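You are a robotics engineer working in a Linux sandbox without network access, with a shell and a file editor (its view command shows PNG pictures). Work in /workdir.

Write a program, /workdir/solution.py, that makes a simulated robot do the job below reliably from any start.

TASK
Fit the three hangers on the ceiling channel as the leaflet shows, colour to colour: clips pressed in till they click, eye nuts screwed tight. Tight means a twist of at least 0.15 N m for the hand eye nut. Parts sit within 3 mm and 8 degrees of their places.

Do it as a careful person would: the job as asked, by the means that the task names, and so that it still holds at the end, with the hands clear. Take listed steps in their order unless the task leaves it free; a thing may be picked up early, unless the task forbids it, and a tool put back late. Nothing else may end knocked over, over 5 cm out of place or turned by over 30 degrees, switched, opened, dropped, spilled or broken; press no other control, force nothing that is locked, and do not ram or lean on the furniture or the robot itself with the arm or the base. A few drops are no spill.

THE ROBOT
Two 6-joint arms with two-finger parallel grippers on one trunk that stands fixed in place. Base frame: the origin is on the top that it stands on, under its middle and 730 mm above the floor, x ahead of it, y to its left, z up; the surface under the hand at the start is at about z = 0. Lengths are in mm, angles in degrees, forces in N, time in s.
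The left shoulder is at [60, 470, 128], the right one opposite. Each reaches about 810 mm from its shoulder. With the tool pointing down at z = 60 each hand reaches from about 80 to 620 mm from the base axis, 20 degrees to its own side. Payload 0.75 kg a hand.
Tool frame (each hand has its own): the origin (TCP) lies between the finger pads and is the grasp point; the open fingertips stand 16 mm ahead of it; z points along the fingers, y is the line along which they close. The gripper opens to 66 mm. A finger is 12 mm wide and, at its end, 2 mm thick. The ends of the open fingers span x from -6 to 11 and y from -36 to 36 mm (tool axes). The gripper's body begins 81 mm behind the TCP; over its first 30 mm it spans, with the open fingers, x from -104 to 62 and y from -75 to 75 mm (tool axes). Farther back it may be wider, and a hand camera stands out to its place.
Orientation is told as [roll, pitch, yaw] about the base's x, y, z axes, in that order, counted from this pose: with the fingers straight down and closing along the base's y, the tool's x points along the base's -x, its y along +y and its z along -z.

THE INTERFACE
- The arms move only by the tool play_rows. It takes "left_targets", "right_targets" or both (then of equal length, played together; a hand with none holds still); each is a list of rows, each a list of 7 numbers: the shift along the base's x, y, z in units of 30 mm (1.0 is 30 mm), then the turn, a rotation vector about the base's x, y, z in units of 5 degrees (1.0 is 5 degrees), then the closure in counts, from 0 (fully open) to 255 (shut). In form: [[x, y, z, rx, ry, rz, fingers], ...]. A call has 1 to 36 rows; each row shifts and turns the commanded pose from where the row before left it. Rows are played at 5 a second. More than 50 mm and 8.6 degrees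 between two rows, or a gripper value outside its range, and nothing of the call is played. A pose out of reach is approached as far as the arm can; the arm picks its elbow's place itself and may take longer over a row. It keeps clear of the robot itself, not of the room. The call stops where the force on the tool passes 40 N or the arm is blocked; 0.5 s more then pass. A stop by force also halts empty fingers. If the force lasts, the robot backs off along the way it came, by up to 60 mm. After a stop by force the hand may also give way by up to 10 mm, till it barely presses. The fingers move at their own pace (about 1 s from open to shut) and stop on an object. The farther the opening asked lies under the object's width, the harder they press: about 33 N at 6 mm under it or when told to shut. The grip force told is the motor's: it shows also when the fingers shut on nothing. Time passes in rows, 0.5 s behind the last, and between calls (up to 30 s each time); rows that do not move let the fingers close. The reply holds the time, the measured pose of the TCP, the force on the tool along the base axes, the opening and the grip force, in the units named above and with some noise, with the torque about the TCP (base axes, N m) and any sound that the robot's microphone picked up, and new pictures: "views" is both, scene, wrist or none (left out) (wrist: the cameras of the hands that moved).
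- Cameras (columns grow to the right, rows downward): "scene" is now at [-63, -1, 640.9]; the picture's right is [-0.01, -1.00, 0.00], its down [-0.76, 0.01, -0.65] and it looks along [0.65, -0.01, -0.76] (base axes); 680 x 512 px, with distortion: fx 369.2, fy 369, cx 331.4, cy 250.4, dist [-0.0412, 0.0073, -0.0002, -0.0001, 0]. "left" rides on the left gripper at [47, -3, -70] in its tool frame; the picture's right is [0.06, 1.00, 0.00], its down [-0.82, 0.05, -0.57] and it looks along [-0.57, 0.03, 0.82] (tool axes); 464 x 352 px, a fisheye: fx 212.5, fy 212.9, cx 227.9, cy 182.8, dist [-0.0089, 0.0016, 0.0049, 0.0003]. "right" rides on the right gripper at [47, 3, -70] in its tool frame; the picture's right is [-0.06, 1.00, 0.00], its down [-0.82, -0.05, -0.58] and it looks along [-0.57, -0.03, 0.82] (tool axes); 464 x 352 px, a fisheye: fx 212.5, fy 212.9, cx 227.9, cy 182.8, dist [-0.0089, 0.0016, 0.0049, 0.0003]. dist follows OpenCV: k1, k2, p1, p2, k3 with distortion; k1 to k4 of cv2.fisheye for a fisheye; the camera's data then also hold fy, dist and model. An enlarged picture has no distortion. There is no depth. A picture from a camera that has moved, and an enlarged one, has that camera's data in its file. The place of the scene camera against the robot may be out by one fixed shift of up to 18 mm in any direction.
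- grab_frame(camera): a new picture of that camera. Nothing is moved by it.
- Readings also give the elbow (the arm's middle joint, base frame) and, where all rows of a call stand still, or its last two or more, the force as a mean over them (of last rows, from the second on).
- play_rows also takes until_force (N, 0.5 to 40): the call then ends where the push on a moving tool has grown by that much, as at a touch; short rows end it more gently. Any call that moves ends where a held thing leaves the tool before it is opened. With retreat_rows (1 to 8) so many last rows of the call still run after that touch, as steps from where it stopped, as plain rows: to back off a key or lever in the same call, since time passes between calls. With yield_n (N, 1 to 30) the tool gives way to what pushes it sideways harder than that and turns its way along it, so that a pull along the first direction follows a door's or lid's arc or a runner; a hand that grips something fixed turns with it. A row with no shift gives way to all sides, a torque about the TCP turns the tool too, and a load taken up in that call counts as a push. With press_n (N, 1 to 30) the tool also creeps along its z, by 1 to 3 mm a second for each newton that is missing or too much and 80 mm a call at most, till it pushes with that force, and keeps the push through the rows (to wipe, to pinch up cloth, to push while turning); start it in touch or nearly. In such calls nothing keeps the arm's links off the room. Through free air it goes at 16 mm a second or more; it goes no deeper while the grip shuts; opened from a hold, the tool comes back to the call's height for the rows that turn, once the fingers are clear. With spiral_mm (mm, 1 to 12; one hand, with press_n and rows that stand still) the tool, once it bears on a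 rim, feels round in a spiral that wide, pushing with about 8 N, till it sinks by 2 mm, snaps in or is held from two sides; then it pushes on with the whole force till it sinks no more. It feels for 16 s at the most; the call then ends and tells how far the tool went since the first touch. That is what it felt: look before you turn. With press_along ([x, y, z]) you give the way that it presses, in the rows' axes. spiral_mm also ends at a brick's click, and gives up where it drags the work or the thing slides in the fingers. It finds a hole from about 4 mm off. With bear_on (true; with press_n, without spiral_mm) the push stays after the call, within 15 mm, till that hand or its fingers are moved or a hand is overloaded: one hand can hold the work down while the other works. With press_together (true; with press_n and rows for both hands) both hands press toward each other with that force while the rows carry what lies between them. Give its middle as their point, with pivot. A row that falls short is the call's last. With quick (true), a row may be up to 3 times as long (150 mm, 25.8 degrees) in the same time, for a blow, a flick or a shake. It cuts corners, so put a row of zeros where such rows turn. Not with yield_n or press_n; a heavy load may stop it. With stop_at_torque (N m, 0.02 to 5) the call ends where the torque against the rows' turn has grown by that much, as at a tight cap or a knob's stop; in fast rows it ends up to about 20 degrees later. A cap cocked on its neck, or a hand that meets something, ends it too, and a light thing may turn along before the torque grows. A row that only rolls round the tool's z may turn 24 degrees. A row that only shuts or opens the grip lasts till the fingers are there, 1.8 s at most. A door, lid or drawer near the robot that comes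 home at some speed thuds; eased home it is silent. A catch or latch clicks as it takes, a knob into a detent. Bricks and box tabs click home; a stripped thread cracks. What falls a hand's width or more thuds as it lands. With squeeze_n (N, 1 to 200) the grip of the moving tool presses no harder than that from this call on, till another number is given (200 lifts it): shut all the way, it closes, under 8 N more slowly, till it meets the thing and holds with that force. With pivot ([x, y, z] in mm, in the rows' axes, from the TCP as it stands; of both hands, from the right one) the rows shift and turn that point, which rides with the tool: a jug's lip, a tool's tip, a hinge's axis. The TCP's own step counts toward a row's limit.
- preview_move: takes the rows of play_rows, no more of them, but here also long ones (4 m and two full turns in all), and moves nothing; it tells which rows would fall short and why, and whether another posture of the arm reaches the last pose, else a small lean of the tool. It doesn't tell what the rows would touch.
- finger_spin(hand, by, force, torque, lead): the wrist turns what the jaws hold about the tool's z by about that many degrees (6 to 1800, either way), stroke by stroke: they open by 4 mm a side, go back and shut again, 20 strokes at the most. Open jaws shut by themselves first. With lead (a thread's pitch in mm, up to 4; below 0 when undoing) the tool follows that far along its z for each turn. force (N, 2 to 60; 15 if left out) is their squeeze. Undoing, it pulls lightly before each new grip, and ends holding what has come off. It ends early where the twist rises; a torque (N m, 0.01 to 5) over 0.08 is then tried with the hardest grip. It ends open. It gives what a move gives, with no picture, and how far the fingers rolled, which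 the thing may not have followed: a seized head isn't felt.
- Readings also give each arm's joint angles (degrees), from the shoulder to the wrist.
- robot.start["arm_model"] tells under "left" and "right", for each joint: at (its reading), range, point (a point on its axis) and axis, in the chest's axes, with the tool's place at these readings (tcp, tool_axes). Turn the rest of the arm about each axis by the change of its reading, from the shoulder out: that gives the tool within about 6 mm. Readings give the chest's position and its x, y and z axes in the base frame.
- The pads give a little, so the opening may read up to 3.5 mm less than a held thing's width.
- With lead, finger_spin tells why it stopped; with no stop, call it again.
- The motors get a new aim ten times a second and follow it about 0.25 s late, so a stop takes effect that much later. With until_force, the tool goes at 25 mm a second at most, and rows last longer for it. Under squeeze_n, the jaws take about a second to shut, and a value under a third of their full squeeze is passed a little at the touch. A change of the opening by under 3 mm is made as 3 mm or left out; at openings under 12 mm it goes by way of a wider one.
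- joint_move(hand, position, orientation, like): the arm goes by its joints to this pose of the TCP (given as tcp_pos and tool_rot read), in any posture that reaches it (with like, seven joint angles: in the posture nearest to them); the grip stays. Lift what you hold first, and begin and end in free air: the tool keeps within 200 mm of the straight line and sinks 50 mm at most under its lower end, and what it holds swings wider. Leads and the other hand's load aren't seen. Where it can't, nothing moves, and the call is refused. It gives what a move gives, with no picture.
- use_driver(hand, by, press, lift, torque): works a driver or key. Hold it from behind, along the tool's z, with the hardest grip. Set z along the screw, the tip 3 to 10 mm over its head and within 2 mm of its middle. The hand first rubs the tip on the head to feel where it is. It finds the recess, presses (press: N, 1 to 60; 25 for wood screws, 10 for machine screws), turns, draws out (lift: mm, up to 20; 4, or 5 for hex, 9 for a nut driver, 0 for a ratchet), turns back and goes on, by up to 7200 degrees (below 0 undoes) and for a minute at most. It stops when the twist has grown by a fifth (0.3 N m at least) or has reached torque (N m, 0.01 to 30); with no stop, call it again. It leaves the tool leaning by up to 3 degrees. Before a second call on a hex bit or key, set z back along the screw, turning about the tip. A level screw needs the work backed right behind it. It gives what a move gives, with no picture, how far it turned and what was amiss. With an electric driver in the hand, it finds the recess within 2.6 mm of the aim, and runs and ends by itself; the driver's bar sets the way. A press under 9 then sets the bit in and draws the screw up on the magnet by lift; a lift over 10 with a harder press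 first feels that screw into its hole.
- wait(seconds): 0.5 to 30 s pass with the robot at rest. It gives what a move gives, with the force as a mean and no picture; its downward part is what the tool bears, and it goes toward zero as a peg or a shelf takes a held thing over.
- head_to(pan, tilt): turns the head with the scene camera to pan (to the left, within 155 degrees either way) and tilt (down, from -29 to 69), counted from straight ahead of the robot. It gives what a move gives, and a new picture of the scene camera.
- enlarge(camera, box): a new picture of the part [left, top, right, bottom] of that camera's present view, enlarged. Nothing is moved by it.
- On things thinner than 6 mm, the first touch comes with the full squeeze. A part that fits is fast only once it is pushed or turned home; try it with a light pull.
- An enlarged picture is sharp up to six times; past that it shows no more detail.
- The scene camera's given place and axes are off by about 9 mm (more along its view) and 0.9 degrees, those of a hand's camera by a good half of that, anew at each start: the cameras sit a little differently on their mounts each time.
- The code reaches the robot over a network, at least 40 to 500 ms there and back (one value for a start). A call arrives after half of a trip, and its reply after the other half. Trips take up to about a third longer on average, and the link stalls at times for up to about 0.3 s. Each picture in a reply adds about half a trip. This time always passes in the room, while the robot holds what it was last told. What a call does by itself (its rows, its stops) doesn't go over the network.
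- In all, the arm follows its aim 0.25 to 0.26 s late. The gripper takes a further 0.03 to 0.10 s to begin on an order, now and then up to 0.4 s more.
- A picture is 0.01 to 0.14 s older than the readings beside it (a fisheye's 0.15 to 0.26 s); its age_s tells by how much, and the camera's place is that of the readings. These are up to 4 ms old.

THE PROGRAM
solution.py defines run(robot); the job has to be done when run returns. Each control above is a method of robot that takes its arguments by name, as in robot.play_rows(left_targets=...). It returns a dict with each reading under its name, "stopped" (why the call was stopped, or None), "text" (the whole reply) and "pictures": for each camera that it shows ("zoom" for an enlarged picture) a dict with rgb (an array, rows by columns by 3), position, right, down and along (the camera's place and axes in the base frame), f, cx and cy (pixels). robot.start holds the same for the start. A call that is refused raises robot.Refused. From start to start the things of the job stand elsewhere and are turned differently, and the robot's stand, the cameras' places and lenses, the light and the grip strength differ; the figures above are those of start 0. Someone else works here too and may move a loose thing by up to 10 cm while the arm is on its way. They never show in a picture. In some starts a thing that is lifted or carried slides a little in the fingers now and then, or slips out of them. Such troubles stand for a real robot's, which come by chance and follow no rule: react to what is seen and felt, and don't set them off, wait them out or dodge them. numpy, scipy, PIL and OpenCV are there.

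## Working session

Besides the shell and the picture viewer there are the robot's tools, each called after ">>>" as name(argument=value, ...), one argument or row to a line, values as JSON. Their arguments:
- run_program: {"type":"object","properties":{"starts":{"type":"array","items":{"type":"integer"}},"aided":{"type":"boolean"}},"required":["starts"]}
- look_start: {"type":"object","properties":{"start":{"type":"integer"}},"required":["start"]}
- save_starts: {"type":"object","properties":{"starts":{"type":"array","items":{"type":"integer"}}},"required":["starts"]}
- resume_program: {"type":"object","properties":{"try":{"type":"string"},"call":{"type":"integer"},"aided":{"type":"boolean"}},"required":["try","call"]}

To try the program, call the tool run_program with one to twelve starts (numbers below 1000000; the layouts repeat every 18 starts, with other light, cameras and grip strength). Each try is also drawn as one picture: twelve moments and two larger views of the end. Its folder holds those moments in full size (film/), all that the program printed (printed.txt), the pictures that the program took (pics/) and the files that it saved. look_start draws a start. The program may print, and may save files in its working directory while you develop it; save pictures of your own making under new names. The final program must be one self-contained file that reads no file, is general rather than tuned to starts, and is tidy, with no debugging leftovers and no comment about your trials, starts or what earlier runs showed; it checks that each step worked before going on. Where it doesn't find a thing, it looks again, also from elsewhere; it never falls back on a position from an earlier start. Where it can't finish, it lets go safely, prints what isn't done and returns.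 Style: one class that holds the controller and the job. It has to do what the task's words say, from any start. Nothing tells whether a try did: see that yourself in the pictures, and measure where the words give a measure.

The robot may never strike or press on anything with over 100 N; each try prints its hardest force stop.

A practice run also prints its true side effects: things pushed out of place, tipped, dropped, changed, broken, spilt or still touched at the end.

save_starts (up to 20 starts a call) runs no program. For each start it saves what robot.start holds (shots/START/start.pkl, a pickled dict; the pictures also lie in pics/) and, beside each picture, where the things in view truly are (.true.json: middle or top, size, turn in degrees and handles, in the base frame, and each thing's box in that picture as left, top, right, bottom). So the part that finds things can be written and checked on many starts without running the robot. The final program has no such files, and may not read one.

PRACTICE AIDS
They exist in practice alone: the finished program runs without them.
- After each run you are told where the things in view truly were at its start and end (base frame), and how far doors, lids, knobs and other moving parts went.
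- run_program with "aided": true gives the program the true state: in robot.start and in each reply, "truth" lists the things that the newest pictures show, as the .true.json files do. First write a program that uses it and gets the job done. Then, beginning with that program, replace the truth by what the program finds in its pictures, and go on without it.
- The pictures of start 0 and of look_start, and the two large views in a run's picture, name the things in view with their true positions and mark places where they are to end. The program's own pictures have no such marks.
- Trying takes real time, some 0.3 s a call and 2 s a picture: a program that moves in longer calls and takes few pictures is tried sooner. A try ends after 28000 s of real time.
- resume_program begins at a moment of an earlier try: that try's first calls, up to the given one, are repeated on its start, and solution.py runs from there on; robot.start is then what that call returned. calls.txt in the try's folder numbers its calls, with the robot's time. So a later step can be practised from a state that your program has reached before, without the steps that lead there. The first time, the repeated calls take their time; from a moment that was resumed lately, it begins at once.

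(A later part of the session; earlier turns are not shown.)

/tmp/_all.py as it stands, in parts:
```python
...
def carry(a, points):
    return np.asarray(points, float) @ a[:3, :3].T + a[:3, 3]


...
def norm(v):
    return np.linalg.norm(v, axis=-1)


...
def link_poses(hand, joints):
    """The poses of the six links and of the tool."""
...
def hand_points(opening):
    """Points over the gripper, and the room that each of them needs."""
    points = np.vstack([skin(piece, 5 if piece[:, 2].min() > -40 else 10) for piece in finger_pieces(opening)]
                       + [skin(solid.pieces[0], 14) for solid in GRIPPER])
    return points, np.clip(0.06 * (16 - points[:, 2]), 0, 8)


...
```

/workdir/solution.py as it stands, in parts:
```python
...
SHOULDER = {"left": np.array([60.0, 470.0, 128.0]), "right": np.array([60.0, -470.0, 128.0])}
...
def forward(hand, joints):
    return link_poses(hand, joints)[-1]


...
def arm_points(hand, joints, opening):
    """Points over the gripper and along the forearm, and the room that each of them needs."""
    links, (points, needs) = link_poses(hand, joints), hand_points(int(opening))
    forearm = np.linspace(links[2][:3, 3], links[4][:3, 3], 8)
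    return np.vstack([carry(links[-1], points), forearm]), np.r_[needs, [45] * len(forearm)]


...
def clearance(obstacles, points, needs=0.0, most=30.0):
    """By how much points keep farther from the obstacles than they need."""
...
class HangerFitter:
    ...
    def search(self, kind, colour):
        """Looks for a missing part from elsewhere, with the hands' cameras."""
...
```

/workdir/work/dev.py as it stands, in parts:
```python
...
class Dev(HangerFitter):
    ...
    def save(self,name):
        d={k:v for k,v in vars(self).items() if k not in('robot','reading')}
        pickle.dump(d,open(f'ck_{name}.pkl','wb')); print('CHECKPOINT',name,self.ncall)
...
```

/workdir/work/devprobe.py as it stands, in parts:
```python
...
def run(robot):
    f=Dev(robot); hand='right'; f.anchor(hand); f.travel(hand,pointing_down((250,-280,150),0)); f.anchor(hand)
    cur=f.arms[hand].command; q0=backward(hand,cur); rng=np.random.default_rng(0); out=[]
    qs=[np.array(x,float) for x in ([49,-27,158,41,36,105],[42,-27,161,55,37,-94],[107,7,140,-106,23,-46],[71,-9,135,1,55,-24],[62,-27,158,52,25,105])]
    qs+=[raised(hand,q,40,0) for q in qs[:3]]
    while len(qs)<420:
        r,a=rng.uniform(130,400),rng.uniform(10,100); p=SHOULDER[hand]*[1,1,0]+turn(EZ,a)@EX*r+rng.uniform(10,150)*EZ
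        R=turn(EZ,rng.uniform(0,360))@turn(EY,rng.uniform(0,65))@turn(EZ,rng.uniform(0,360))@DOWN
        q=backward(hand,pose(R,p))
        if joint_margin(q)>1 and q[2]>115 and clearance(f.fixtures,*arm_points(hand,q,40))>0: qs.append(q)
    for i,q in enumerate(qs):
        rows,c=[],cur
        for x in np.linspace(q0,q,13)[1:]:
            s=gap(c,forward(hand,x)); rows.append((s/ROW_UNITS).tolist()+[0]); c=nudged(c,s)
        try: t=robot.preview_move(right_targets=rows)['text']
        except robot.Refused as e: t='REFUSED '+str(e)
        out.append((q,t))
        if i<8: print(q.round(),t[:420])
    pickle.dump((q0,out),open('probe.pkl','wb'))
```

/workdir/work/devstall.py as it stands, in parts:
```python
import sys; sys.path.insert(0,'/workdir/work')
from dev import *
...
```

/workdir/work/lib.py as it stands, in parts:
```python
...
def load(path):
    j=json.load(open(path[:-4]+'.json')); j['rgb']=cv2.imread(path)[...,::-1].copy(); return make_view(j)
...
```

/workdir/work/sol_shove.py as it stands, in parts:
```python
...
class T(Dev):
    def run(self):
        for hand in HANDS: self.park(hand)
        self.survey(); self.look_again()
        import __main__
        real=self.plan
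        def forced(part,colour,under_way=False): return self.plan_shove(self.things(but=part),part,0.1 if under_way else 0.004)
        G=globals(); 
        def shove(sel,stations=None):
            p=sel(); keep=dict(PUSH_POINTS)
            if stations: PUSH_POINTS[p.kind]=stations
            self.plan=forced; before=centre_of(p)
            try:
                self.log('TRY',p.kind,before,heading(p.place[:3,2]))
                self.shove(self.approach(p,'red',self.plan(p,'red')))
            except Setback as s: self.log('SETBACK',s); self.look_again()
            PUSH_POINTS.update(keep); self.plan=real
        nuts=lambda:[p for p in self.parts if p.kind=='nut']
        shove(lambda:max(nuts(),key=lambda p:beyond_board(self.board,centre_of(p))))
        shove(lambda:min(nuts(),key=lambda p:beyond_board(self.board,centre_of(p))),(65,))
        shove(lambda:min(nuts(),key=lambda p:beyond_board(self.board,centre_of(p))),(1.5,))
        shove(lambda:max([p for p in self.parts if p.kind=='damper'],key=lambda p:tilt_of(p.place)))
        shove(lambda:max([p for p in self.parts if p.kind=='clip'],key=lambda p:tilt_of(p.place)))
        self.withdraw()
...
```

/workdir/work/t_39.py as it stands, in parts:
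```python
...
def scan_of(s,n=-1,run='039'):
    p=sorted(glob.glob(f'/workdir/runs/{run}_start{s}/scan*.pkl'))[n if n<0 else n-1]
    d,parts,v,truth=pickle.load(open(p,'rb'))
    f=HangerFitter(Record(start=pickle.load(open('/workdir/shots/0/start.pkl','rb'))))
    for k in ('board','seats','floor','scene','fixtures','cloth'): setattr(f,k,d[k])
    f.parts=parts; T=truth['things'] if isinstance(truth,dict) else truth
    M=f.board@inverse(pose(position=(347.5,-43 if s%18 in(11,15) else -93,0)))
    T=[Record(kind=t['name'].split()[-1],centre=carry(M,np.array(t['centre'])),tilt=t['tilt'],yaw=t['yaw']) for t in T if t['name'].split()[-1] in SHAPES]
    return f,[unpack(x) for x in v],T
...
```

>>> run_program(
  starts=[36],
  aided=true,
)

```text
start 36: the program ran to its end; ended at 806 s after 443 calls; force stops 0; side effects: none; picture: runs/046_start36/film.png
truly, at the start (base frame, mm): rubber damper middle [464.0, -3.0, 28.0], turned -147.0 degrees; rubber damper middle [481.0, -89.0, 28.0], turned 97.0 degrees; rubber damper middle [469.0, -243.0, 28.0], turned 107.0 degrees; hanger clip middle [192.0, 176.0, 36.0], turned 179.0 degrees; hand eye nut middle [226.0, -336.0, 22.0], turned -23.0 degrees; hanger clip middle [402.0, 357.0, 29.0], turned -5.0 degrees; hand eye nut middle [376.0, -440.0, 22.0], turned -175.0 degrees; hanger clip middle [431.0, 144.0, 36.0], turned 39.0 degrees; hand eye nut middle [343.0, -349.0, 22.0], turned -113.0 degrees; orange work t-shirt middle [542.0, 449.0, 44.0], its own corners (two of the hem, then the upper outer ends) [[550.0, 355.0, 4.0], [523.0, 459.0, 2.0], [671.0, 368.0, 12.0], [483.0, 380.0, 1.0]], the middle of its top edge [574.0, 559.0, 4.0], 12% lying open; ceiling channel middle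 [278.0, -93.0, 24.0], turned -90.0 degrees; hanger kit board middle [348.0, -93.0, 14.0], turned -90.0 degrees
truly, at the end (base frame, mm): rubber damper middle [278.0, 17.0, 52.0], turned 170.0 degrees; rubber damper middle [278.0, -94.0, 52.0], turned 113.0 degrees; rubber damper middle [277.0, -204.0, 52.0], turned 125.0 degrees; hanger clip middle [278.0, 17.0, 46.0], turned 90.0 degrees; hand eye nut middle [137.0, -237.0, 7.0], turned 7.0 degrees; hanger clip middle [278.0, -93.0, 46.0], turned -90.0 degrees; hand eye nut middle [376.0, -440.0, 22.0], turned -175.0 degrees; hanger clip middle [278.0, -203.0, 46.0], turned -90.0 degrees; hand eye nut middle [343.0, -349.0, 22.0], turned -113.0 degrees; ceiling channel middle [278.0, -93.0, 24.0], turned -90.0 degrees; hanger kit board middle [348.0, -93.0, 14.0], turned -90.0 degrees; orange work t-shirt middle [542.0, 449.0, 44.0], its own corners (two of the hem, then the upper outer ends) [[550.0, 355.0, 4.0], [523.0, 459.0, 2.0], [671.0, 368.0, 12.0], [483.0, 380.0, 1.0]], the middle of its top edge [574.0, 559.0, 4.0], 12% lying open
green clip: the clip is no longer where it was seen
green nut: the arm does not get where it is sent
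drawing back: the arm does not get where it is sent
OFF 440 from [ 49. -27. 157.  40.  37. 104.] aim [ 51. -23. 158.  46.  32. 100.] is [ 49. -27. 157.  42.  36. 103.] [48.6, -26.7, 0.0, 157.4, 41.7, 35.9, 102.9] F [-0.3, 0.2, 0.6] [-0.02, 0.02, 0.02] | t: 800.4 left_tcp_pos: [275.6, 521.2, 279.6] left_tool_rot: [0.3, 0.1, -2.1] left_force: [-0.1, -0.1, 0.2] left_moment: [0.01, 0.01, -0.03] left_grip_width: 50.
OFF 441 from [ 49. -27. 157.  42.  36. 103.] aim [ 49. -27. 157.  42.  36. 103.] is [ 47. -30. 157.  39.  40. 106.] [47.3, -29.9, 0.0, 156.9, 38.5, 39.9, 105.6] F [-0.6, 0.9, -2.4] [0.02, -0.02, -0.04] | t: 802.6 left_tcp_pos: [275.6, 521.2, 279.6] left_tool_rot: [0.3, 0.1, -2.1] left_force: [0.2, 0.0, 0.2] left_moment: [0.0, 0.0, 0.0] left_grip_width: 50.4 left
OFF 442 from [ 47. -30. 157.  39.  40. 106.] aim [ 54. -15. 158.  57.  25.  90.] is [ 49. -27. 157.  41.  36. 103.] [48.5, -26.6, 0.0, 157.1, 41.4, 36.1, 102.9] F [0.6, -1.4, 1.2] [-0.01, -0.06, 0.02] | t: 804.0 left_tcp_pos: [275.6, 521.2, 279.6] left_tool_rot: [0.3, 0.1, -2.1] left_force: [-0.3, -0.5, -0.8] left_moment: [0.0, -0.03, 0.03] left_grip_width: 50.
blue nut: the arm does not get where it is sent
OFF 443 from [ 49. -27. 157.  41.  36. 103.] aim [ 49. -27. 157.  41.  36. 103.] is [ 43. -35. 155.  35.  48. 106.] [42.9, -35.1, 0.0, 154.8, 35.4, 48.5, 106.2] F [-0.6, 0.9, -1.3] [0.04, -0.02, -0.01] | t: 806.2 left_tcp_pos: [275.6, 521.2, 279.6] left_tool_rot: [0.3, 0.1, -2.1] left_force: [0.1, -0.1, -0.5] left_moment: [0.0, 0.02, 0.0] left_grip_width: 50.4 l
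```

```bash
cd /workdir && cp work/good_044.py solution.py
```

```text
(no output)
```

```bash
cd /workdir && python3 - <<'EOF'
s=open('work/devprobe.py').read()
s=s.replace("([49,-27,158,41,36,105],[42,-27,161,55,37,-94],[107,7,140,-106,23,-46],[71,-9,135,1,55,-24],[62,-27,158,52,25,105])","([51,-23,158,46,32,100],[54,-15,158,57,25,90],[107,7,140,-106,23,-46],[107,9,142,-112,21,-41],[107,3,141,-100,20,-52])")
s=s.replace("len(qs)<420","len(qs)<1600").replace("rng.uniform(130,400),rng.uniform(10,100)","rng.uniform(130,380),rng.uniform(20,100)").replace("rng.uniform(0,65)","rng.uniform(0,85)")
s=s.replace("q[2]>115 and clearance(f.fixtures,*arm_points(hand,q,40))>0","q[2]>125 and -12<clearance(f.fixtures,*arm_points(hand,q,40),most=80)<60 and arm_points(hand,q,40)[0][:,2].min()>0")
s=s.replace("t[:420]","t[:130]")
open('work/devprobe.py','w').write(s)
EOF
cp work/devprobe.py solution.py
```

```text
(no output)
```

>>> run_program(
  starts=[0],
  aided=true,
)

```text
start 0: the program ran to its end; ended at 253 s after 1603 calls; force stops 0; side effects: none; picture: runs/047_start0/film.png
truly, at the start (base frame, mm): rubber damper middle [464.0, -3.0, 28.0], turned -147.0 degrees; rubber damper middle [481.0, -89.0, 28.0], turned 97.0 degrees; rubber damper middle [469.0, -243.0, 28.0], turned 107.0 degrees; hanger clip middle [192.0, 176.0, 36.0], turned 179.0 degrees; hand eye nut middle [226.0, -336.0, 22.0], turned -23.0 degrees; hanger clip middle [402.0, 357.0, 29.0], turned -5.0 degrees; hand eye nut middle [376.0, -440.0, 22.0], turned -175.0 degrees; hanger clip middle [431.0, 144.0, 36.0], turned 39.0 degrees; hand eye nut middle [343.0, -349.0, 22.0], turned -113.0 degrees; orange work t-shirt middle [542.0, 449.0, 44.0], its own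 corners (two of the hem, then the upper outer ends) [[550.0, 355.0, 4.0], [523.0, 459.0, 2.0], [671.0, 368.0, 12.0], [483.0, 380.0, 1.0]], the middle of its top edge [574.0, 559.0, 4.0], 12% lying open; ceiling channel middle [278.0, -93.0, 24.0], turned -90.0 degrees; hanger kit board middle [348.0, -93.0, 14.0], turned -90.0 degrees
truly, at the end (base frame, mm): rubber damper middle [464.0, -3.0, 28.0], turned -147.0 degrees; rubber damper middle [481.0, -89.0, 28.0], turned 97.0 degrees; rubber damper middle [469.0, -243.0, 28.0], turned 107.0 degrees; hanger clip middle [192.0, 176.0, 36.0], turned 179.0 degrees; hand eye nut middle [226.0, -336.0, 22.0], turned -23.0 degrees; hanger clip middle [402.0, 357.0, 29.0], turned -5.0 degrees; hand eye nut middle [376.0, -440.0, 22.0], turned -175.0 degrees; hanger clip middle [431.0, 144.0, 36.0], turned 39.0 degrees; hand eye nut middle [343.0, -349.0, 22.0], turned -113.0 degrees; ceiling channel middle [278.0, -93.0, 24.0], turned -90.0 degrees; hanger kit board middle [348.0, -93.0, 14.0], turned -90.0 degrees; orange work t-shirt middle [542.0, 449.0, 44.0], its own corners (two of the hem, then the upper outer ends) [[550.0, 355.0, 4.0], [523.0, 459.0, 2.0], [671.0, 368.0, 12.0], [483.0, 380.0, 1.0]], the middle of its top edge [574.0, 559.0, 4.0], 12% lying open; hanger leaflet middle [620.0, -93.0, 133.0], turned -90.0 degrees
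[ 51. -23. 158.  46.  32. 100.] right hand would fall short: row 12 (row 12: the arm would meet the robot's body; short by 7.0 mm and 6.0 degrees; no clear postur
[ 54. -15. 158.  57.  25.  90.] right hand would fall short: row 12 (row 12: the arm would meet the robot's body; short by 9.0 mm and 6.0 degrees; no clear postur
[ 107.    7.  140. -106.   23.  -46.] every row is in reach
[ 107.    9.  142. -112.   21.  -41.] every row is in reach
[ 107.    3.  141. -100.   20.  -52.] every row is in reach
[ 51. -31. 153.  35.  42. 114.] every row is in reach
[ 54. -24. 154.  39.  34. 110.] every row is in reach
[107.  -1. 138. -83.  22. -70.] every row is in reach
```

```bash
cd /workdir && cp work/good_044.py solution.py; cat > work/t_47.py <<'EOF'
import sys; sys.path.insert(0,'/workdir/work'); from lib import *
import re,collections
q0,out=pickle.load(open('/workdir/runs/047_start0/probe.pkl','rb')); f=HangerFitter(Record(start=pickle.load(open('/workdir/shots/0/start.pkl','rb'))))
Q=np.array([q for q,t in out]); bad=np.array([bool(re.search(r'short: row [\d, ]*12 ',t)) for q,t in out]); anyb=np.array(['every row' not in t for q,t in out])
if __name__=='__main__':
    print(len(Q),bad.sum(),anyb.sum(),collections.Counter(re.sub(r'.*?\(row \d+: ([^;]*);.*',r'\1',t) for q,t in out).most_common(4))
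    cl=np.array([clearance(f.fixtures,*arm_points('right',q,40),most=80) for q in Q])
    for lo,hi in ((-15,-6),(-6,0),(0,5),(5,10),(10,15),(15,20),(20,30),(30,45),(45,90)):
        m=(cl>=lo)&(cl<hi); print(lo,hi,m.sum(),bad[m].sum())
    print(cl[:5].round(),bad[:5])
    for q,c in list(zip(Q[bad&(cl>12)],cl[bad&(cl>12)]))[:14]: print(q.round(),round(c),(forward('right',q)[:3,3]-SHOULDER['right']).round())
EOF
python3 work/t_47.py
```

```text
1600 138 138 [('every row is in reach', 1462), ("the arm would meet the robot's body", 138)]
-15 -6 80 32
-6 0 108 36
0 5 79 16
5 10 103 19
10 15 98 14
15 20 118 8
20 30 249 10
30 45 370 3
45 90 395 0
[ 0.  9. 25. 37. 31.] [ True  True False False False]
[ 13. -12. 142.   6.  72.  74.] 21 [144.  54. -73.]
[ 52.  -7. 154. -74.  44. -93.] 15 [248. 101. -89.]
[ 10.  16. 129.  12. 105.  19.] 31 [118.  62. -41.]
[ -0. -19. 144.  20.  83.  -7.] 13 [117.  68. -36.]
[ 29. -25. 154.   1.  46. -58.] 12 [156.  92. -88.]
[ 51. -23. 156.  11.  46.  25.] 19 [  82.  145. -102.]
[  20.    6.  140.   21.   87. -139.] 23 [ 80. 104. -69.]
[ 39.  16. 128. -12. 101. 141.] 37 [132.  56. -55.]
[  32.   20.  138.   29.   90. -148.] 16 [ 42. 138. -82.]
[  58.  -17.  152.   14.   50. -146.] 16 [  54.  158. -105.]
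[  19.    5.  137.   10.   79. -129.] 14 [126.  78. -93.]
[ 76.   6. 135.   4.  87.  17.] 17 [ 16. 129. -73.]
[  23.   21.  142.   41.   88. -153.] 23 [ 47. 161. -80.]
[ 90.   8. 139. -21.  85. -55.] 20 [ 70. 117. -79.]
```

```bash
cd /workdir && cmp solution.py work/good_044.py && echo same && diff -rq src work/src_044; ls runs | tail -20; wc -l src/*.py; grep -n "ARM_FOOT\|def free_spots\|SHOULDER" src/*.py
```

```text
same
039_start5
039_start7
039_start8
040_start2
041_start3
042_start7
043_start5
044_start36
044_start37
044_start38
044_start39
044_start40
044_start41
044_start42
044_start45
044_start47
044_start48
045_start0
046_start36
047_start0
   208 src/a_geom.py
   190 src/b_board.py
   160 src/c_shapes.py
   359 src/d_parts.py
   189 src/d_room.py
  1017 src/e_robot.py
  2123 total
src/a_geom.py:82:SHOULDER = {"left": np.array([60.0, 470.0, 128.0]), "right": np.array([60.0, -470.0, 128.0])}
src/a_geom.py:93:    rotation, position, poses = np.eye(3), SHOULDER[hand], []
src/a_geom.py:107:    wrist = tool[:3, 3] - (LINKS[4, 2] + LINKS[5, 2]) * tool[:3, 2] - SHOULDER[hand]
src/d_room.py:11:ARM_FOOT, MAST, CHEST = [rod(105, 0, 25), rod(75, 0, 170)], [rod(60, 0, 700)], [rod(38, 80, 180)]
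src/e_robot.py:68:            obstacle(ARM_FOOT, pose(position=SHOULDER[hand] * [1, 1, 0])) for hand in HANDS]
src/e_robot.py:338:        tool = pointing_down(point, heading(point - SHOULDER[hand]))
src/e_robot.py:341:    def free_spots(self, part, things, hand, target, takers):
src/e_robot.py:346:            stretch, way = norm(spot - SHOULDER[hand]), norm(spot - origin)
src/e_robot.py:349:            reach = min((norm(spot - SHOULDER[h]) for h in takers if self.reaches_down(h, spot + up)), default=None)
src/e_robot.py:480:        feet = [([rod(105, 0, 150)], pose(position=SHOULDER[hand] * [1, 1, 0]), None) for hand in HANDS]
```

```bash
cd /workdir && cat src/d_room.py; cat work/t_47.py
```

```text
# ---------------------------------------------------------------- keeping clear of things

FULL_OPENING = 66.0
FINGER = ((16, 4.5, 2), (2, 7, 10), (-36, 12, 36), (-75, 17, 36))  # at each z: half its width, and its thickness
GRIPPER = [block((-24, -75, -111), (24, 75, -72)), block((-112, -25, -138), (-60, 25, -92)),
           block((-60, -20, -125), (24, 20, -95)), block((24, -9, -100), (60, 9, -62)),
           block((-25, -25, -225), (25, 25, -111))]
TABLE = [block((-2000, -2000, -100), (2000, 2000, 0))]
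ARM_FOOT, MAST, CHEST = [rod(105, 0, 25), rod(75, 0, 170)], [rod(60, 0, 700)], [rod(38, 80, 180)]
LEAFLET = [block((0, -215, 0), (200, 215, 290))]
# These are given in the board's frame.
BOARD = [block(np.r_[-BOARD_HALF - 3, 0], np.r_[BOARD_HALF + 3, BOARD_TOP])]
WALLS = [block((CHANNEL_X + side * 17.8, -180, BOARD_TOP), (CHANNEL_X + side * 22.5, 180, 33)) for side in (-1, 1)]
CHANNEL = WALLS + [block((CHANNEL_X + side * x0, y0, BOARD_TOP), (CHANNEL_X + side * x1, y1, top)) for side in (-1, 1)
                   for x0, x1, y0, y1, top in ((0, 22.5, -180, 180, 16.2), (0, 22.5, 180, 191, 30), (0, 22.5, -191, -180, 30),
                                               (22.5, 32, -165, -135, 27), (22.5, 32, -15, 15, 27), (22.5, 32, 135, 165, 27))]
TROUGH = [block((CHANNEL_X - 17, -180, 0), (CHANNEL_X + 17, 180, 28))]
FAR_EDGE = [block((BOARD_HALF[0] - 4, -BOARD_HALF[1], BOARD_TOP), (BOARD_HALF[0] + 14, BOARD_HALF[1], BOARD_TOP + 8))]
PEGS = [block((x - 2.5, y - 2.5, 15), (x + 2.5, y + 2.5, 27)) for x, y in ((51, -242), (-8.5, -332.5), (-79, -252))]


def finger_pieces(opening):
    return [np.array([(x * half, side * (opening / 2 + y * thick), z)
                      for x in (-1, 1) for y in (0, 1) for z, half, thick in cuts])
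            for side in (-1, 1) for cuts in zip(FINGER, FINGER[1:])]


def skin(piece, spacing):
    """Points over the faces of a piece with eight corners."""
    corners = piece.reshape(2, 2, 2, 3)
    shares = [np.linspace(0, 1, int(norm(np.diff(corners, axis=i)).max() / spacing) + 2) for i in range(3)]
    points = np.einsum("ia,jb,kc,abcd->ijkd", *[np.c_[1 - share, share] for share in shares], corners)
    inner = np.zeros(points.shape[:3], bool)
    inner[1:-1, 1:-1, 1:-1] = True
    return points[~inner]


@lru_cache(maxsize=None)
def hand_points(opening):
    """Points over the gripper, and the room that each of them needs."""
    points = np.vstack([skin(piece, 5 if piece[:, 2].min() > -40 else 10) for piece in finger_pieces(opening)]
                       + [skin(solid.pieces[0], 14) for solid in GRIPPER])
    return points, np.clip(0.06 * (16 - points[:, 2]), 0, 8)


def finger_mask(view, tool, opening):
    mask = np.zeros(view.size[::-1], np.uint8)
    for piece in finger_pieces(opening):
        pixels = np.clip(project(view, carry(tool, skin(piece, 10))), -5000, 5000)
        cv2.fillConvexPoly(mask, cv2.convexHull(pixels.astype(np.int32)), 255)
    return grow(mask, int(view.focal[0] / 60)).astype(np.uint8)


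def arm_points(hand, joints, opening):
    """Points over the gripper and along the forearm, and the room that each of them needs."""
    links, (points, needs) = link_poses(hand, joints), hand_points(int(opening))
    forearm = np.linspace(links[2][:3, 3], links[4][:3, 3], 8)
    return np.vstack([carry(links[-1], points), forearm]), np.r_[needs, [45] * len(forearm)]


def obstacle(shape, place=np.eye(4), room=2.0):
    corners = carry(place, corners_of(shape))
    return Record(shape=shape, into=inverse(place), room=room, low=corners.min(0), high=corners.max(0))


def clearance(obstacles, points, needs=0.0, most=30.0):
    """By how much points keep farther from the obstacles than they need."""
    needs, least = np.broadcast_to(needs, len(points)), most
    low, high = (points - needs[:, None]).min(0), (points + needs[:, None]).max(0)
    for each in obstacles:
        reach = max(least, 0) + each.room
        if (each.low < high + reach).all() and (each.high > low - reach).all():
            near = (np.maximum(each.low - points, points - each.high).max(1) < needs + reach).nonzero()[0]
            if len(near):
                distances = distance_to(each.shape, carry(each.into, points[near])) - needs[near]
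                least = min(least, distances.min() - each.room)
    return least


def joint_margin(joints):
    return -np.inf if joints is None else np.minimum(joints - JOINT_LOW, JOINT_HIGH - joints).min()


def backed(tool, distance):
    return shifted(tool, -distance * tool[:3, 2])


def raised(hand, joints, height, pull):
    """The joint angles with the wrist lifted and drawn in, and the tool turned as little as may be."""
    tool = shifted(forward(hand, joints), height * EZ)
    for drawn in range(pull, 400, 10):
        found = backward(hand, shifted(tool, turn(EZ, joints[0]) @ EX * -drawn))
        if found is not None and found[2] > min(JOINT_LOW[2] + 8, joints[2] - 0.1):
            if np.abs(found - joints)[[3, 5]].max() > 25:
                found[3:] = joints[3:]
            return np.clip(found, JOINT_LOW, JOINT_HIGH)
    return joints


# ---------------------------------------------------------------- ways to hold the parts, or to push them

SHOVE = 35.0  # how far a part is pushed out of a tight place
PUSH_POINTS = {"clip": (10, 25), "damper": (13,), "nut": (1.5, 37, 65)}  # where along its axis


def hold(spin, lean, height, depth, width, gap, flip=0, cost=0.0):
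    """A grasp in a part's frame. The jaws close across its axis, and the tool leans on it about that line, then flips.

    The tool's z crosses the axis at the height, by depth ahead of the TCP. The fingers come in with a gap a side."""
    rotation = turn(EZ, spin) @ turn(EY, -lean) @ DOWN @ turn(EZ, flip)
    return Record(tool=pose(rotation, height * EZ - depth * rotation[:, 2]), width=width, opening=width + 2 * gap,
                  cost=cost + 0.4 * max(9 - gap, 0))


def fitting_holds(part):
    """The grasps from above in which a standing part can be fitted."""
    if tilt_of(part.place) > 12:
        return []
    if part.kind == "clip":
        return [hold(spin, 0, 18, 6, 40, gap) for gap in (9, 5) for spin in (90, 270)]
    if part.kind == "damper":
        return [hold(spin, 0, 20, 9, 30, gap) for gap in (10, 5) for spin in range(0, 360, 20)]
    return [hold(spin, 0, 65, 2, 6, 12) for spin in (0, 180)]


def moving_holds(part):
    """The grasps in which a part can be stood up or carried elsewhere. Of each list of values the first is the best."""
    def holds(spins, widths, *values, cost=0.0):
        return [hold(spin, lean, height, depth, width, gap, flip, cost + 0.6 * (i + j + k))
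                for (spin, width), flip, gap in product(zip(spins, cycle(widths)), (0, 180), (10, 5))
                for (i, lean), (j, height), (k, depth) in product(*map(enumerate, values))]

    def above(grasps, least):
        return [each for each in grasps if carry(each.tool, [(-6, 0, 16), (6, 0, 16)])[:, 2].min() > least]

    standing, level = tilt_of(part.place) < 30, heading(-part.place[2, :3])
    if part.kind == "nut" and standing:
        return holds((0, 180), (6,), (0, 25), (65,), (2,))
    if part.kind == "nut":
        shank = holds((level,), (6,), (62, 56, 68, 50, 80, 97, 112), (37, 42, 33, 30), (7, 9, 10.5, 11.5, 12.5))
        hexagon = holds((level,), (14,), (62, 56, 68, 50, 80, 97), (16, 14), (9, 11), cost=3)
        return above(shank, 23) + above(hexagon, 5)
    if standing:
        spins, widths = (range(0, 360, 90), (38, 40)) if part.kind == "clip" else (range(0, 360, 30), (30,))
        return holds(spins, widths, (0, 20, 40), (18,), (6,))
    spin = 90 * round(level / 90) if part.kind == "clip" else level
    width = 30 if part.kind == "damper" else 40 if spin % 180 else 38
    heights = (15, 21) if part.kind == "damper" else (15,)
    across = holds((spin,), (width,), (45, 52, 38, 60, 70, 81, 96, 110), heights, (6, 12, 17))
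    by_the_cup = holds((level,), (38,), (45, 30, 60, 81), (26,), (6, 12), cost=1)
    by_the_ends = [hold(level + lean, 90, 13, depth, 26, gap, flip, depth / 4.5 + abs(lean) / 20)
                   for lean, depth, gap, flip in product((0, -20, 20, -35, 35), (9, 20), (10, 5), (90, 270))]
    return across + (by_the_ends if part.kind == "damper" else by_the_cup * bool(abs(level - spin) > 15))


def stands_up(grasp):
    """Whether the gripper keeps off the ground when the part in this grasp stands."""
    points, needs = hand_points(int(grasp.opening))
    return (carry(grasp.tool, points)[:, 2] - needs).min() > 1


def places_on(kind, rotation, spots):
    """The places, with their costs, of a part that is turned so, in any heading, and stands with its middle over a spot."""
    lowest, middle = (corners_of(SHAPES[kind]) @ rotation.T)[:, 2].min(), rotation @ middle_of(SHAPES[kind])
    return [(cost, pose(turn(EZ, yaw), spot) @ pose(rotation, -np.r_[middle[:2], lowest]))
            for cost, spot in spots for yaw in range(0, 360, 30)]


def finger_paths(part, way):
    """Where a fingertip can start beside a part to push it along a level way, how far it has to go, and a cost."""
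    def distances(points):
        return distance_to(SHAPES[part.kind], carry(inverse(part.place), points))

    for station, height in product(PUSH_POINTS[part.kind], (1.5, BOARD_TOP + 1.5, 35.5)):
        line = np.r_[carry(part.place, station * EZ)[:2], height] + np.outer(np.arange(-45, 16), way)
        wall = distances(line[:, None] + np.outer(np.arange(10), EZ))
        overlaps, free = ((wall < 0) * np.arange(10)).max(1), wall.min(1) > 8
        for touch in np.nonzero((overlaps[1:] > 1) & (overlaps[:-1] <= 1))[0]:
            back = free[touch::-1].argmax()
            if 0 < back < 20 and overlaps[touch - back:touch].max() <= 1:
                yield line[touch - back], back + SHOVE, 18 / overlaps[touch:touch + 12].max()


def cramp(things, spot):
    """A cost for how little room there is round a spot on the ground, and over it."""
    return sum(weight * (most - clearance(things, spot[None] + height * EZ, most=most))
               for height, most, weight in ((12, 55, 0.1), (130, 120, 0.05)))
import sys; sys.path.insert(0,'/workdir/work'); from lib import *
import re,collections
q0,out=pickle.load(open('/workdir/runs/047_start0/probe.pkl','rb')); f=HangerFitter(Record(start=pickle.load(open('/workdir/shots/0/start.pkl','rb'))))
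Q=np.array([q for q,t in out]); bad=np.array([bool(re.search(r'short: row [\d, ]*12 ',t)) for q,t in out]); anyb=np.array(['every row' not in t for q,t in out])
if __name__=='__main__':
    print(len(Q),bad.sum(),anyb.sum(),collections.Counter(re.sub(r'.*?\(row \d+: ([^;]*);.*',r'\1',t) for q,t in out).most_common(4))
    cl=np.array([clearance(f.fixtures,*arm_points('right',q,40),most=80) for q in Q])
    for lo,hi in ((-15,-6),(-6,0),(0,5),(5,10),(10,15),(15,20),(20,30),(30,45),(45,90)):
        m=(cl>=lo)&(cl<hi); print(lo,hi,m.sum(),bad[m].sum())
    print(cl[:5].round(),bad[:5])
    for q,c in list(zip(Q[bad&(cl>12)],cl[bad&(cl>12)]))[:14]: print(q.round(),round(c),(forward('right',q)[:3,3]-SHOULDER['right']).round())
```

```bash
cd /workdir && sed -n 55,135p src/e_robot.py; sed -n 335,362p src/e_robot.py; sed -n 78,125p src/a_geom.py
```

```text
        self.arms = {}
        for hand in HANDS:
            arm = self.arms[hand] = Record(closure=0, errors=np.zeros(21), sightings=[], held=None)
            self.take_reading(hand)
            self.guess_command(hand)
            arm.lens = make_view(robot.start["pictures"][hand])
            arm.mount = inverse(forward(hand, arm.joints)) @ arm.lens.told
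        self.scene = make_view(robot.start["pictures"]["scene"])
        self.board = self.chart = None
        self.parts, self.seats, self.cloth, self.working = [], {}, [], None
        self.trying, self.shunned, self.doubted = [], [], []
        self.floor = [obstacle(TABLE, room=0.4)]
        self.fixtures = [obstacle(CHEST), obstacle(MAST, pose(position=(-60, 0, 0)))] + [
            obstacle(ARM_FOOT, pose(position=SHOULDER[hand] * [1, 1, 0])) for hand in HANDS]

    # ------------------------------------------------------------ readings and moves

    def call(self, name, **arguments):
        try:
            reply = getattr(self.robot, name)(**arguments)
        except self.robot.Refused as refusal:
            raise Setback(f"{name} was refused: {refusal}") from None
        self.heard += reply.get("heard") or ""
        if "right_tcp_pos" in reply:
            self.reading = reply
            for hand in HANDS:
                self.take_reading(hand)
        return reply

    def told_tool(self, hand):
        rotation = Rotation.from_euler("xyz", self.reading[hand + "_tool_rot"], degrees=True).as_matrix()
        return pose(rotation @ DOWN, self.reading[hand + "_tcp_pos"])

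    def take_reading(self, hand):
        """Updates the joints, which the tool's pose tells more finely than their own readings."""
        coarse = np.delete(self.reading[hand + "_joint angles"], 2) * ([-1, 1, 1, -1, 1, -1] if hand == "left" else 1)
        fine = backward(hand, self.told_tool(hand))
        self.arms[hand].joints = fine if fine is not None and np.abs(fine - coarse).max() < 1.5 else coarse

    def guess_command(self, hand):
        """At the start and after a stop the commanded pose is known only roughly."""
        arm = self.arms[hand]
        arm.command, arm.aim, arm.lead, arm.anchored = self.told_tool(hand), arm.joints, 0, False

    def anchor(self, hand):
        """Commands a pose just over the tool's, from which the rows can be counted exactly."""
        arm, command = self.arms[hand], shifted(self.told_tool(hand), 6 * EZ)
        self.guess_command(hand)
        try:
            reply = self.call("joint_move", hand=hand, position=command[:3, 3].tolist(),
                              orientation=self.reading[hand + "_tool_rot"], like=self.reading[hand + "_joint angles"])
        except Setback:
            return
        self.guess_command(hand)
        if not reply["stopped"]:
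            arm.command, arm.anchored = command, True

    def tool(self, hand):
        return true_tool(hand, self.arms[hand].errors, self.arms[hand].joints)

    def opening(self, hand):
        return self.reading[hand + "_grip_width"]

    def send(self, hand, aims, **options):
        """Plays commanded joint angles as rows, in the steps that the robot resolves, and gives the last reply."""
        arm = self.arms[hand]
        for first in range(0, len(aims), 36):
            rows, command = [], arm.command
            for aim in aims[first:first + 36]:
                step = gap(command, forward(hand, aim))
                step = np.r_[step[:3].round(1), step[3:].round(2)]
                rows.append((step / ROW_UNITS).tolist() + [arm.closure])
                command = nudged(command, step)
            reply = self.call("play_rows", **{hand + "_targets": rows}, **options)
            arm.command, arm.aim, arm.lead = command, aim, 0
            if reply["stopped"]:
                self.guess_command(hand)
                self.log("STOPPED", reply["stopped"], reply[hand + "_force"], reply[hand + "_moment"])
                if arm.held and "left the tool" in reply["stopped"]:
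                    self.lose(hand)
                if "stop_at_torque" not in options:
        return (below[0].place if below else self.seats[colour]) @ pose(position=STACK[kind] * EZ)

    def reaches_down(self, hand, point):
        tool = pointing_down(point, heading(point - SHOULDER[hand]))
        return joint_margin(joints_for(hand, self.arms[hand].errors, tool)) > 6

    def free_spots(self, part, things, hand, target, takers):
        """Flat, free spots, each with its cost, where a hand may leave a part on its way to a target for one of the takers."""
        origin, up, spots = centre_of(part), (GRIP_HEIGHT[part.kind] + STAND_OFF) * EZ, []
        for spot in carry(self.board, grid(np.arange(-238, 110, 28), np.arange(-385, 386, 35), 0)).reshape(-1, 3):
            spot[2] = ground(self.board, spot)
            stretch, way = norm(spot - SHOULDER[hand]), norm(spot - origin)
            if stretch > 680 or way < 40 or abs(beyond_board(self.board, spot)) <= 32:
                continue
            reach = min((norm(spot - SHOULDER[h]) for h in takers if self.reaches_down(h, spot + up)), default=None)
            if reach and clearance(things, spot[None] + 12 * EZ, most=35) > 34:
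                strain = max(reach - 500, 0) / 60 + max(stretch - 600, 0) / 60
                spots.append(((way + norm(spot - target)) / 150 + strain + cramp(things, spot), spot))
        return sorted(spots, key=lambda each: each[0])[:24]

    def goals(self, kind, colour, hand, grasp):
        """The ways in which a part may be turned on its hanger when a hand holds it so."""
        target, errors = self.target(kind, colour), self.arms[hand].errors
        joints = joints_for(hand, errors, target @ grasp.tool)
        if joints is None:
            return []
        yaws = {"clip": (0, 180), "damper": range(0, 360, 30), "nut": (joints[5] - FIRST_TURN,)}[kind]
        goals = [target @ pose(turn(EZ, yaw)) for yaw in yaws]


# ---------------------------------------------------------------- the arms

SHOULDER = {"left": np.array([60.0, 470.0, 128.0]), "right": np.array([60.0, -470.0, 128.0])}
AXES = np.array([EZ, EY, EY, EZ, EY, EZ])
LINKS = np.array([[0, 0, 0], [59.55, 0, 300], [0, 0, 200], [0, 0, 100], [0, 0, 104.7], [0, 0, 95]], float)
JOINT_LOW = np.array([-170, -100, 20, -165, 12, -171])
JOINT_HIGH = np.array([170, 67, 172, 165, 122, 171])
LINK_MASSES = ((1, (0, 0, 200), 0.8), (2, (0, 0, 100), 0.33), (3, (0, 0, 80), 0.41),
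               (4, (0, 0, 60), 0.12), (5, (-15, 0, -20), 0.7))


def link_poses(hand, joints):
    """The poses of the six links and of the tool."""
    rotation, position, poses = np.eye(3), SHOULDER[hand], []
    for axis, link, angle in zip(AXES, LINKS, joints):
        rotation = rotation @ turn(axis, angle)
        poses.append(pose(rotation, position))
        position = position + rotation @ link
    return poses + [pose(rotation, position)]


def forward(hand, joints):
    return link_poses(hand, joints)[-1]


def backward(hand, tool):
    """The joint angles for a tool pose (elbow up, wrist bent forward), or None out of reach."""
    wrist = tool[:3, 3] - (LINKS[4, 2] + LINKS[5, 2]) * tool[:3, 2] - SHOULDER[hand]
    upper, lower = norm(LINKS[1]), LINKS[2, 2] + LINKS[3, 2]
    crook = np.arctan2(LINKS[1, 0], LINKS[1, 2])
    cosine = (wrist @ wrist - upper ** 2 - lower ** 2) / (2 * upper * lower)
    if abs(cosine) > 1:
        return None
    bend = np.arccos(cosine)
    lift = np.arctan2(norm(wrist[:2]), wrist[2]) - np.arctan2(lower * np.sin(bend), upper + lower * cosine)
    arm = np.degrees([np.arctan2(wrist[1], wrist[0]), lift - crook, bend + crook])
    m = (turn(EZ, arm[0]) @ turn(EY, arm[1] + arm[2])).T @ tool[:3, :3]
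    return np.r_[arm, np.degrees([np.arctan2(m[1, 2], m[0, 2]), np.arccos(np.clip(m[2, 2], -1, 1)),
                                  np.arctan2(m[2, 1], -m[2, 0])])]


def gravity_torques(hand, joints):
    links, torques = link_poses(hand, joints), np.zeros(6)
    for link, centre, mass in LINK_MASSES:
        at = carry(links[link], centre)
        for i in range(link + 1):
```

```bash
cd /workdir && cat > work/t_48.py <<'E'
import sys; sys.path.insert(0,'/workdir/work'); from t_47 import *
S=SHOULDER['right']
def seg(p,a,b):
    t=np.clip((p-a)@(b-a)/((b-a)@(b-a)),0,1); return np.linalg.norm(p-a-t[:,None]*(b-a),axis=1)
F=[]
for q in Q:
    L=link_poses('right',q); pts,needs=hand_points(66); P=carry(L[-1],pts)
    fore=np.linspace(L[2][:3,3],L[4][:3,3],8)
    sh=L[1][:3,3]; el=L[2][:3,3]
    up=seg(P,sh,sh+(el-sh)*0.8).min()
    foot=seg(P,S*[1,1,0],S*[1,1,0]+[0,0,128]).min()
    shd=np.linalg.norm(P-S,axis=1).min()
    ffoot=seg(fore[3:],S*[1,1,0],S*[1,1,0]+[0,0,128]).min()
    F.append((up,foot,shd,ffoot,q[2],q[4],clearance(f.fixtures,*arm_points('right',q,40),most=80)))
F=np.array(F); np.save('/workdir/work/F48.npy',F)
print([l[:3,3].round() for l in link_poses('right',Q[0])])
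for i,n in enumerate('up foot shd ffoot q2 q4 cl'.split()):
    e=np.percentile(F[:,i],np.linspace(0,100,11)); print(n,[(int(a),int(bad[(F[:,i]>=a)&(F[:,i]<b)].sum())) for a,b in zip(e,e[1:])])
for r in F[bad&(F[:,6]>0)][np.argsort(-F[bad&(F[:,6]>0)][:,6])][:60]: print(r.round())
E
python3 work/t_48.py
```

```text
[array([  60., -470.,  128.]), array([  60., -470.,  128.]), array([  21., -518.,  427.]), array([ 110., -409.,  286.]), array([ 154., -354.,  215.]), array([ 146., -301.,  125.]), array([ 138., -253.,   44.])]
up [(37, 51), (82, 34), (92, 20), (101, 20), (108, 6), (116, 4), (123, 2), (131, 1), (141, 0), (157, 0)]
foot [(52, 66), (85, 40), (95, 25), (103, 6), (112, 1), (120, 0), (128, 0), (136, 0), (146, 0), (165, 0)]
shd [(52, 61), (86, 32), (97, 17), (105, 19), (113, 5), (122, 2), (129, 2), (137, 0), (148, 0), (167, 0)]
ffoot [(107, 37), (168, 31), (188, 22), (201, 15), (211, 9), (221, 4), (230, 5), (240, 5), (250, 6), (262, 4)]
q2 [(125, 4), (132, 6), (136, 5), (139, 5), (142, 4), (144, 9), (147, 15), (150, 22), (153, 31), (157, 37)]
q4 [(13, 10), (37, 12), (49, 15), (56, 18), (62, 12), (68, 14), (73, 12), (78, 17), (85, 22), (92, 6)]
cl [(-11, 60), (-1, 36), (7, 22), (15, 11), (22, 6), (28, 2), (34, 1), (41, 0), (47, 0), (54, 0)]
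[117. 110. 117. 273. 128. 101.  37.]
[108. 102. 113. 259. 133.  91.  34.]
[107. 102. 108. 271. 129. 105.  31.]
[104.  94. 107. 254. 135.  89.  25.]
[ 95.  95.  95. 237. 141.  90.  24.]
[111. 102. 111. 267. 131.  95.  24.]
[ 94.  92.  94. 240. 140.  87.  23.]
[108. 100. 113. 230. 142.  88.  23.]
[121. 102. 122. 243. 139.  85.  22.]
[108. 102. 108. 239. 140.  84.  22.]
[106. 100. 106. 268. 130.  98.  21.]
[102. 101. 102. 232. 142.  72.  21.]
[100.  97. 101. 242. 139.  85.  20.]
[108. 108. 108. 179. 156.  46.  19.]
[107. 103. 110. 248. 137.  86.  18.]
[128. 107. 130. 253. 135.  87.  17.]
[104. 102. 104. 209. 148.  86.  17.]
[107. 100. 109. 246. 138.  90.  16.]
[105. 101. 105. 193. 152.  50.  16.]
[ 98.  98.  98. 198. 151.  62.  16.]
[126. 104. 126. 257. 134.  88.  15.]
[105. 100. 105. 186. 154.  44.  15.]
[ 97.  97.  97. 189. 153.  58.  14.]
[112. 105. 112. 221. 145.  68.  14.]
[120. 111. 120. 250. 137.  79.  14.]
[100.  96. 102. 220. 145.  88.  14.]
[ 99. 103. 103. 223. 144.  83.  13.]
[100. 100. 100. 213. 147.  62.  13.]
[ 98.  98.  98. 188. 154.  46.  12.]
[100.  91. 101. 218. 146.  83.  12.]
[100.  99. 100. 154. 161.  69.  11.]
[ 79.  80.  80. 225. 144.  90.  11.]
[ 99.  92.  99. 192. 152.  70.  11.]
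[106.  96. 110. 216. 146.  86.  11.]
[ 97.  93.  97. 196. 152.  76.  11.]
[ 92.  92.  92. 204. 149.  61.  10.]
[ 93.  92.  93. 180. 155.  55.   9.]
[103.  94. 103. 168. 158.  25.   9.]
[ 97.  93.  97. 179. 156.  82.   8.]
[133. 110. 133. 256. 134.  82.   8.]
[ 91.  90.  91. 198. 151.  59.   8.]
[115. 101. 116. 252. 136.  82.   8.]
[105.  95. 107. 143. 164.  80.   8.]
[ 93.  92.  93. 172. 157.  46.   8.]
[102.  98. 102. 149. 162.  25.   7.]
[ 90.  86.  90. 212. 147.  67.   7.]
[ 89.  84.  89. 209. 148.  78.   7.]
[ 91.  91.  91. 196. 152.  65.   7.]
[ 92.  92.  92. 184. 154.  54.   7.]
[103.  98. 106. 147. 163.  32.   7.]
[ 99.  93.  99. 232. 142.  77.   6.]
[ 89.  88.  89. 203. 150.  64.   6.]
[ 93.  93.  94. 169. 158.  72.   6.]
[ 88.  88.  88. 206. 149.  69.   6.]
[ 93.  94.  94. 200. 151.  60.   4.]
[113. 113. 117. 218. 146.  91.   4.]
[ 91.  88.  91. 160. 160.  54.   4.]
[ 86.  86.  86. 199. 151.  71.   4.]
[ 90.  88.  90. 189. 153.  37.   3.]
[ 99.  88.  99. 162. 159.  59.   3.]
```

```bash
cd /workdir && cat > work/t_49.py <<'E'
import sys; sys.path.insert(0,'/workdir/work'); from t_47 import *
from scipy.optimize import minimize
S=SHOULDER['right']
T=np.array([forward('right',q) for q in Q]); T[:,:3,3]-=S*[1,1,0]
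def feats(p,K):
    z0,z1=p[0],p[1]; d=[]
    for k in range(K):
        c=p[2+4*k:5+4*k]; P=T[:,:3,:3]@c+T[:,:3,3]
        dz=np.maximum(0,np.maximum(z0-P[:,2],P[:,2]-z1))
        d.append(np.sqrt(P[:,0]**2+P[:,1]**2+dz**2)-p[5+4*k])
    return np.min(d,0)
def loss(p,K):
    m=feats(p,K)/4; y=np.where(bad,-1,1)
    return np.logaddexp(0,-y*m).sum()
rng=np.random.default_rng(0)
for K in (1,2,3,4,5):
    best=None
    for t in range(8):
        p=np.r_[0,128,np.concatenate([np.r_[rng.uniform(-100,60),rng.uniform(-70,70),rng.uniform(-160,0),110] for k in range(K)])]
        r=minimize(loss,p,args=(K,),method='L-BFGS-B',options=dict(maxiter=300))
        if best is None or r.fun<best.fun: best=r
    m=feats(best.x,K); print(K,round(best.fun,1),best.x[:2].round(),best.x[2:].reshape(-1,4).round().tolist(),'miss',(bad&(m>0)).sum(),'false',(~bad&(m<0)).sum(),'max m of bad',m[bad].max().round())
E
timeout 500 python3 work/t_49.py
```

```text
1 305.4 [0. 6.] [[-16.0, -3.0, -82.0, 205.0]] miss 56 false 44 max m of bad 33.0
2 214.9 [ 0. 25.] [[-23.0, -1.0, -114.0, 197.0], [-4.0, -4.0, -32.0, 167.0]] miss 49 false 45 max m of bad 22.0
3 158.9 [ 0. 29.] [[1.0, 42.0, -22.0, 137.0], [1.0, -29.0, -26.0, 149.0], [-24.0, -1.0, -124.0, 194.0]] miss 38 false 28 max m of bad 21.0
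4 136.7 [ 0. 31.] [[-15.0, -2.0, -123.0, 188.0], [1.0, 42.0, -22.0, 137.0], [-91.0, -2.0, -118.0, 143.0], [1.0, -29.0, -26.0, 149.0]] miss 36 false 23 max m of bad 16.0
5 126.0 [ 0. 30.] [[1.0, -28.0, -17.0, 144.0], [4.0, -59.0, -83.0, 140.0], [-87.0, -1.0, -123.0, 147.0], [-11.0, 6.0, -125.0, 183.0], [1.0, 42.0, -22.0, 137.0]] miss 31 false 21 max m of bad 16.0
```

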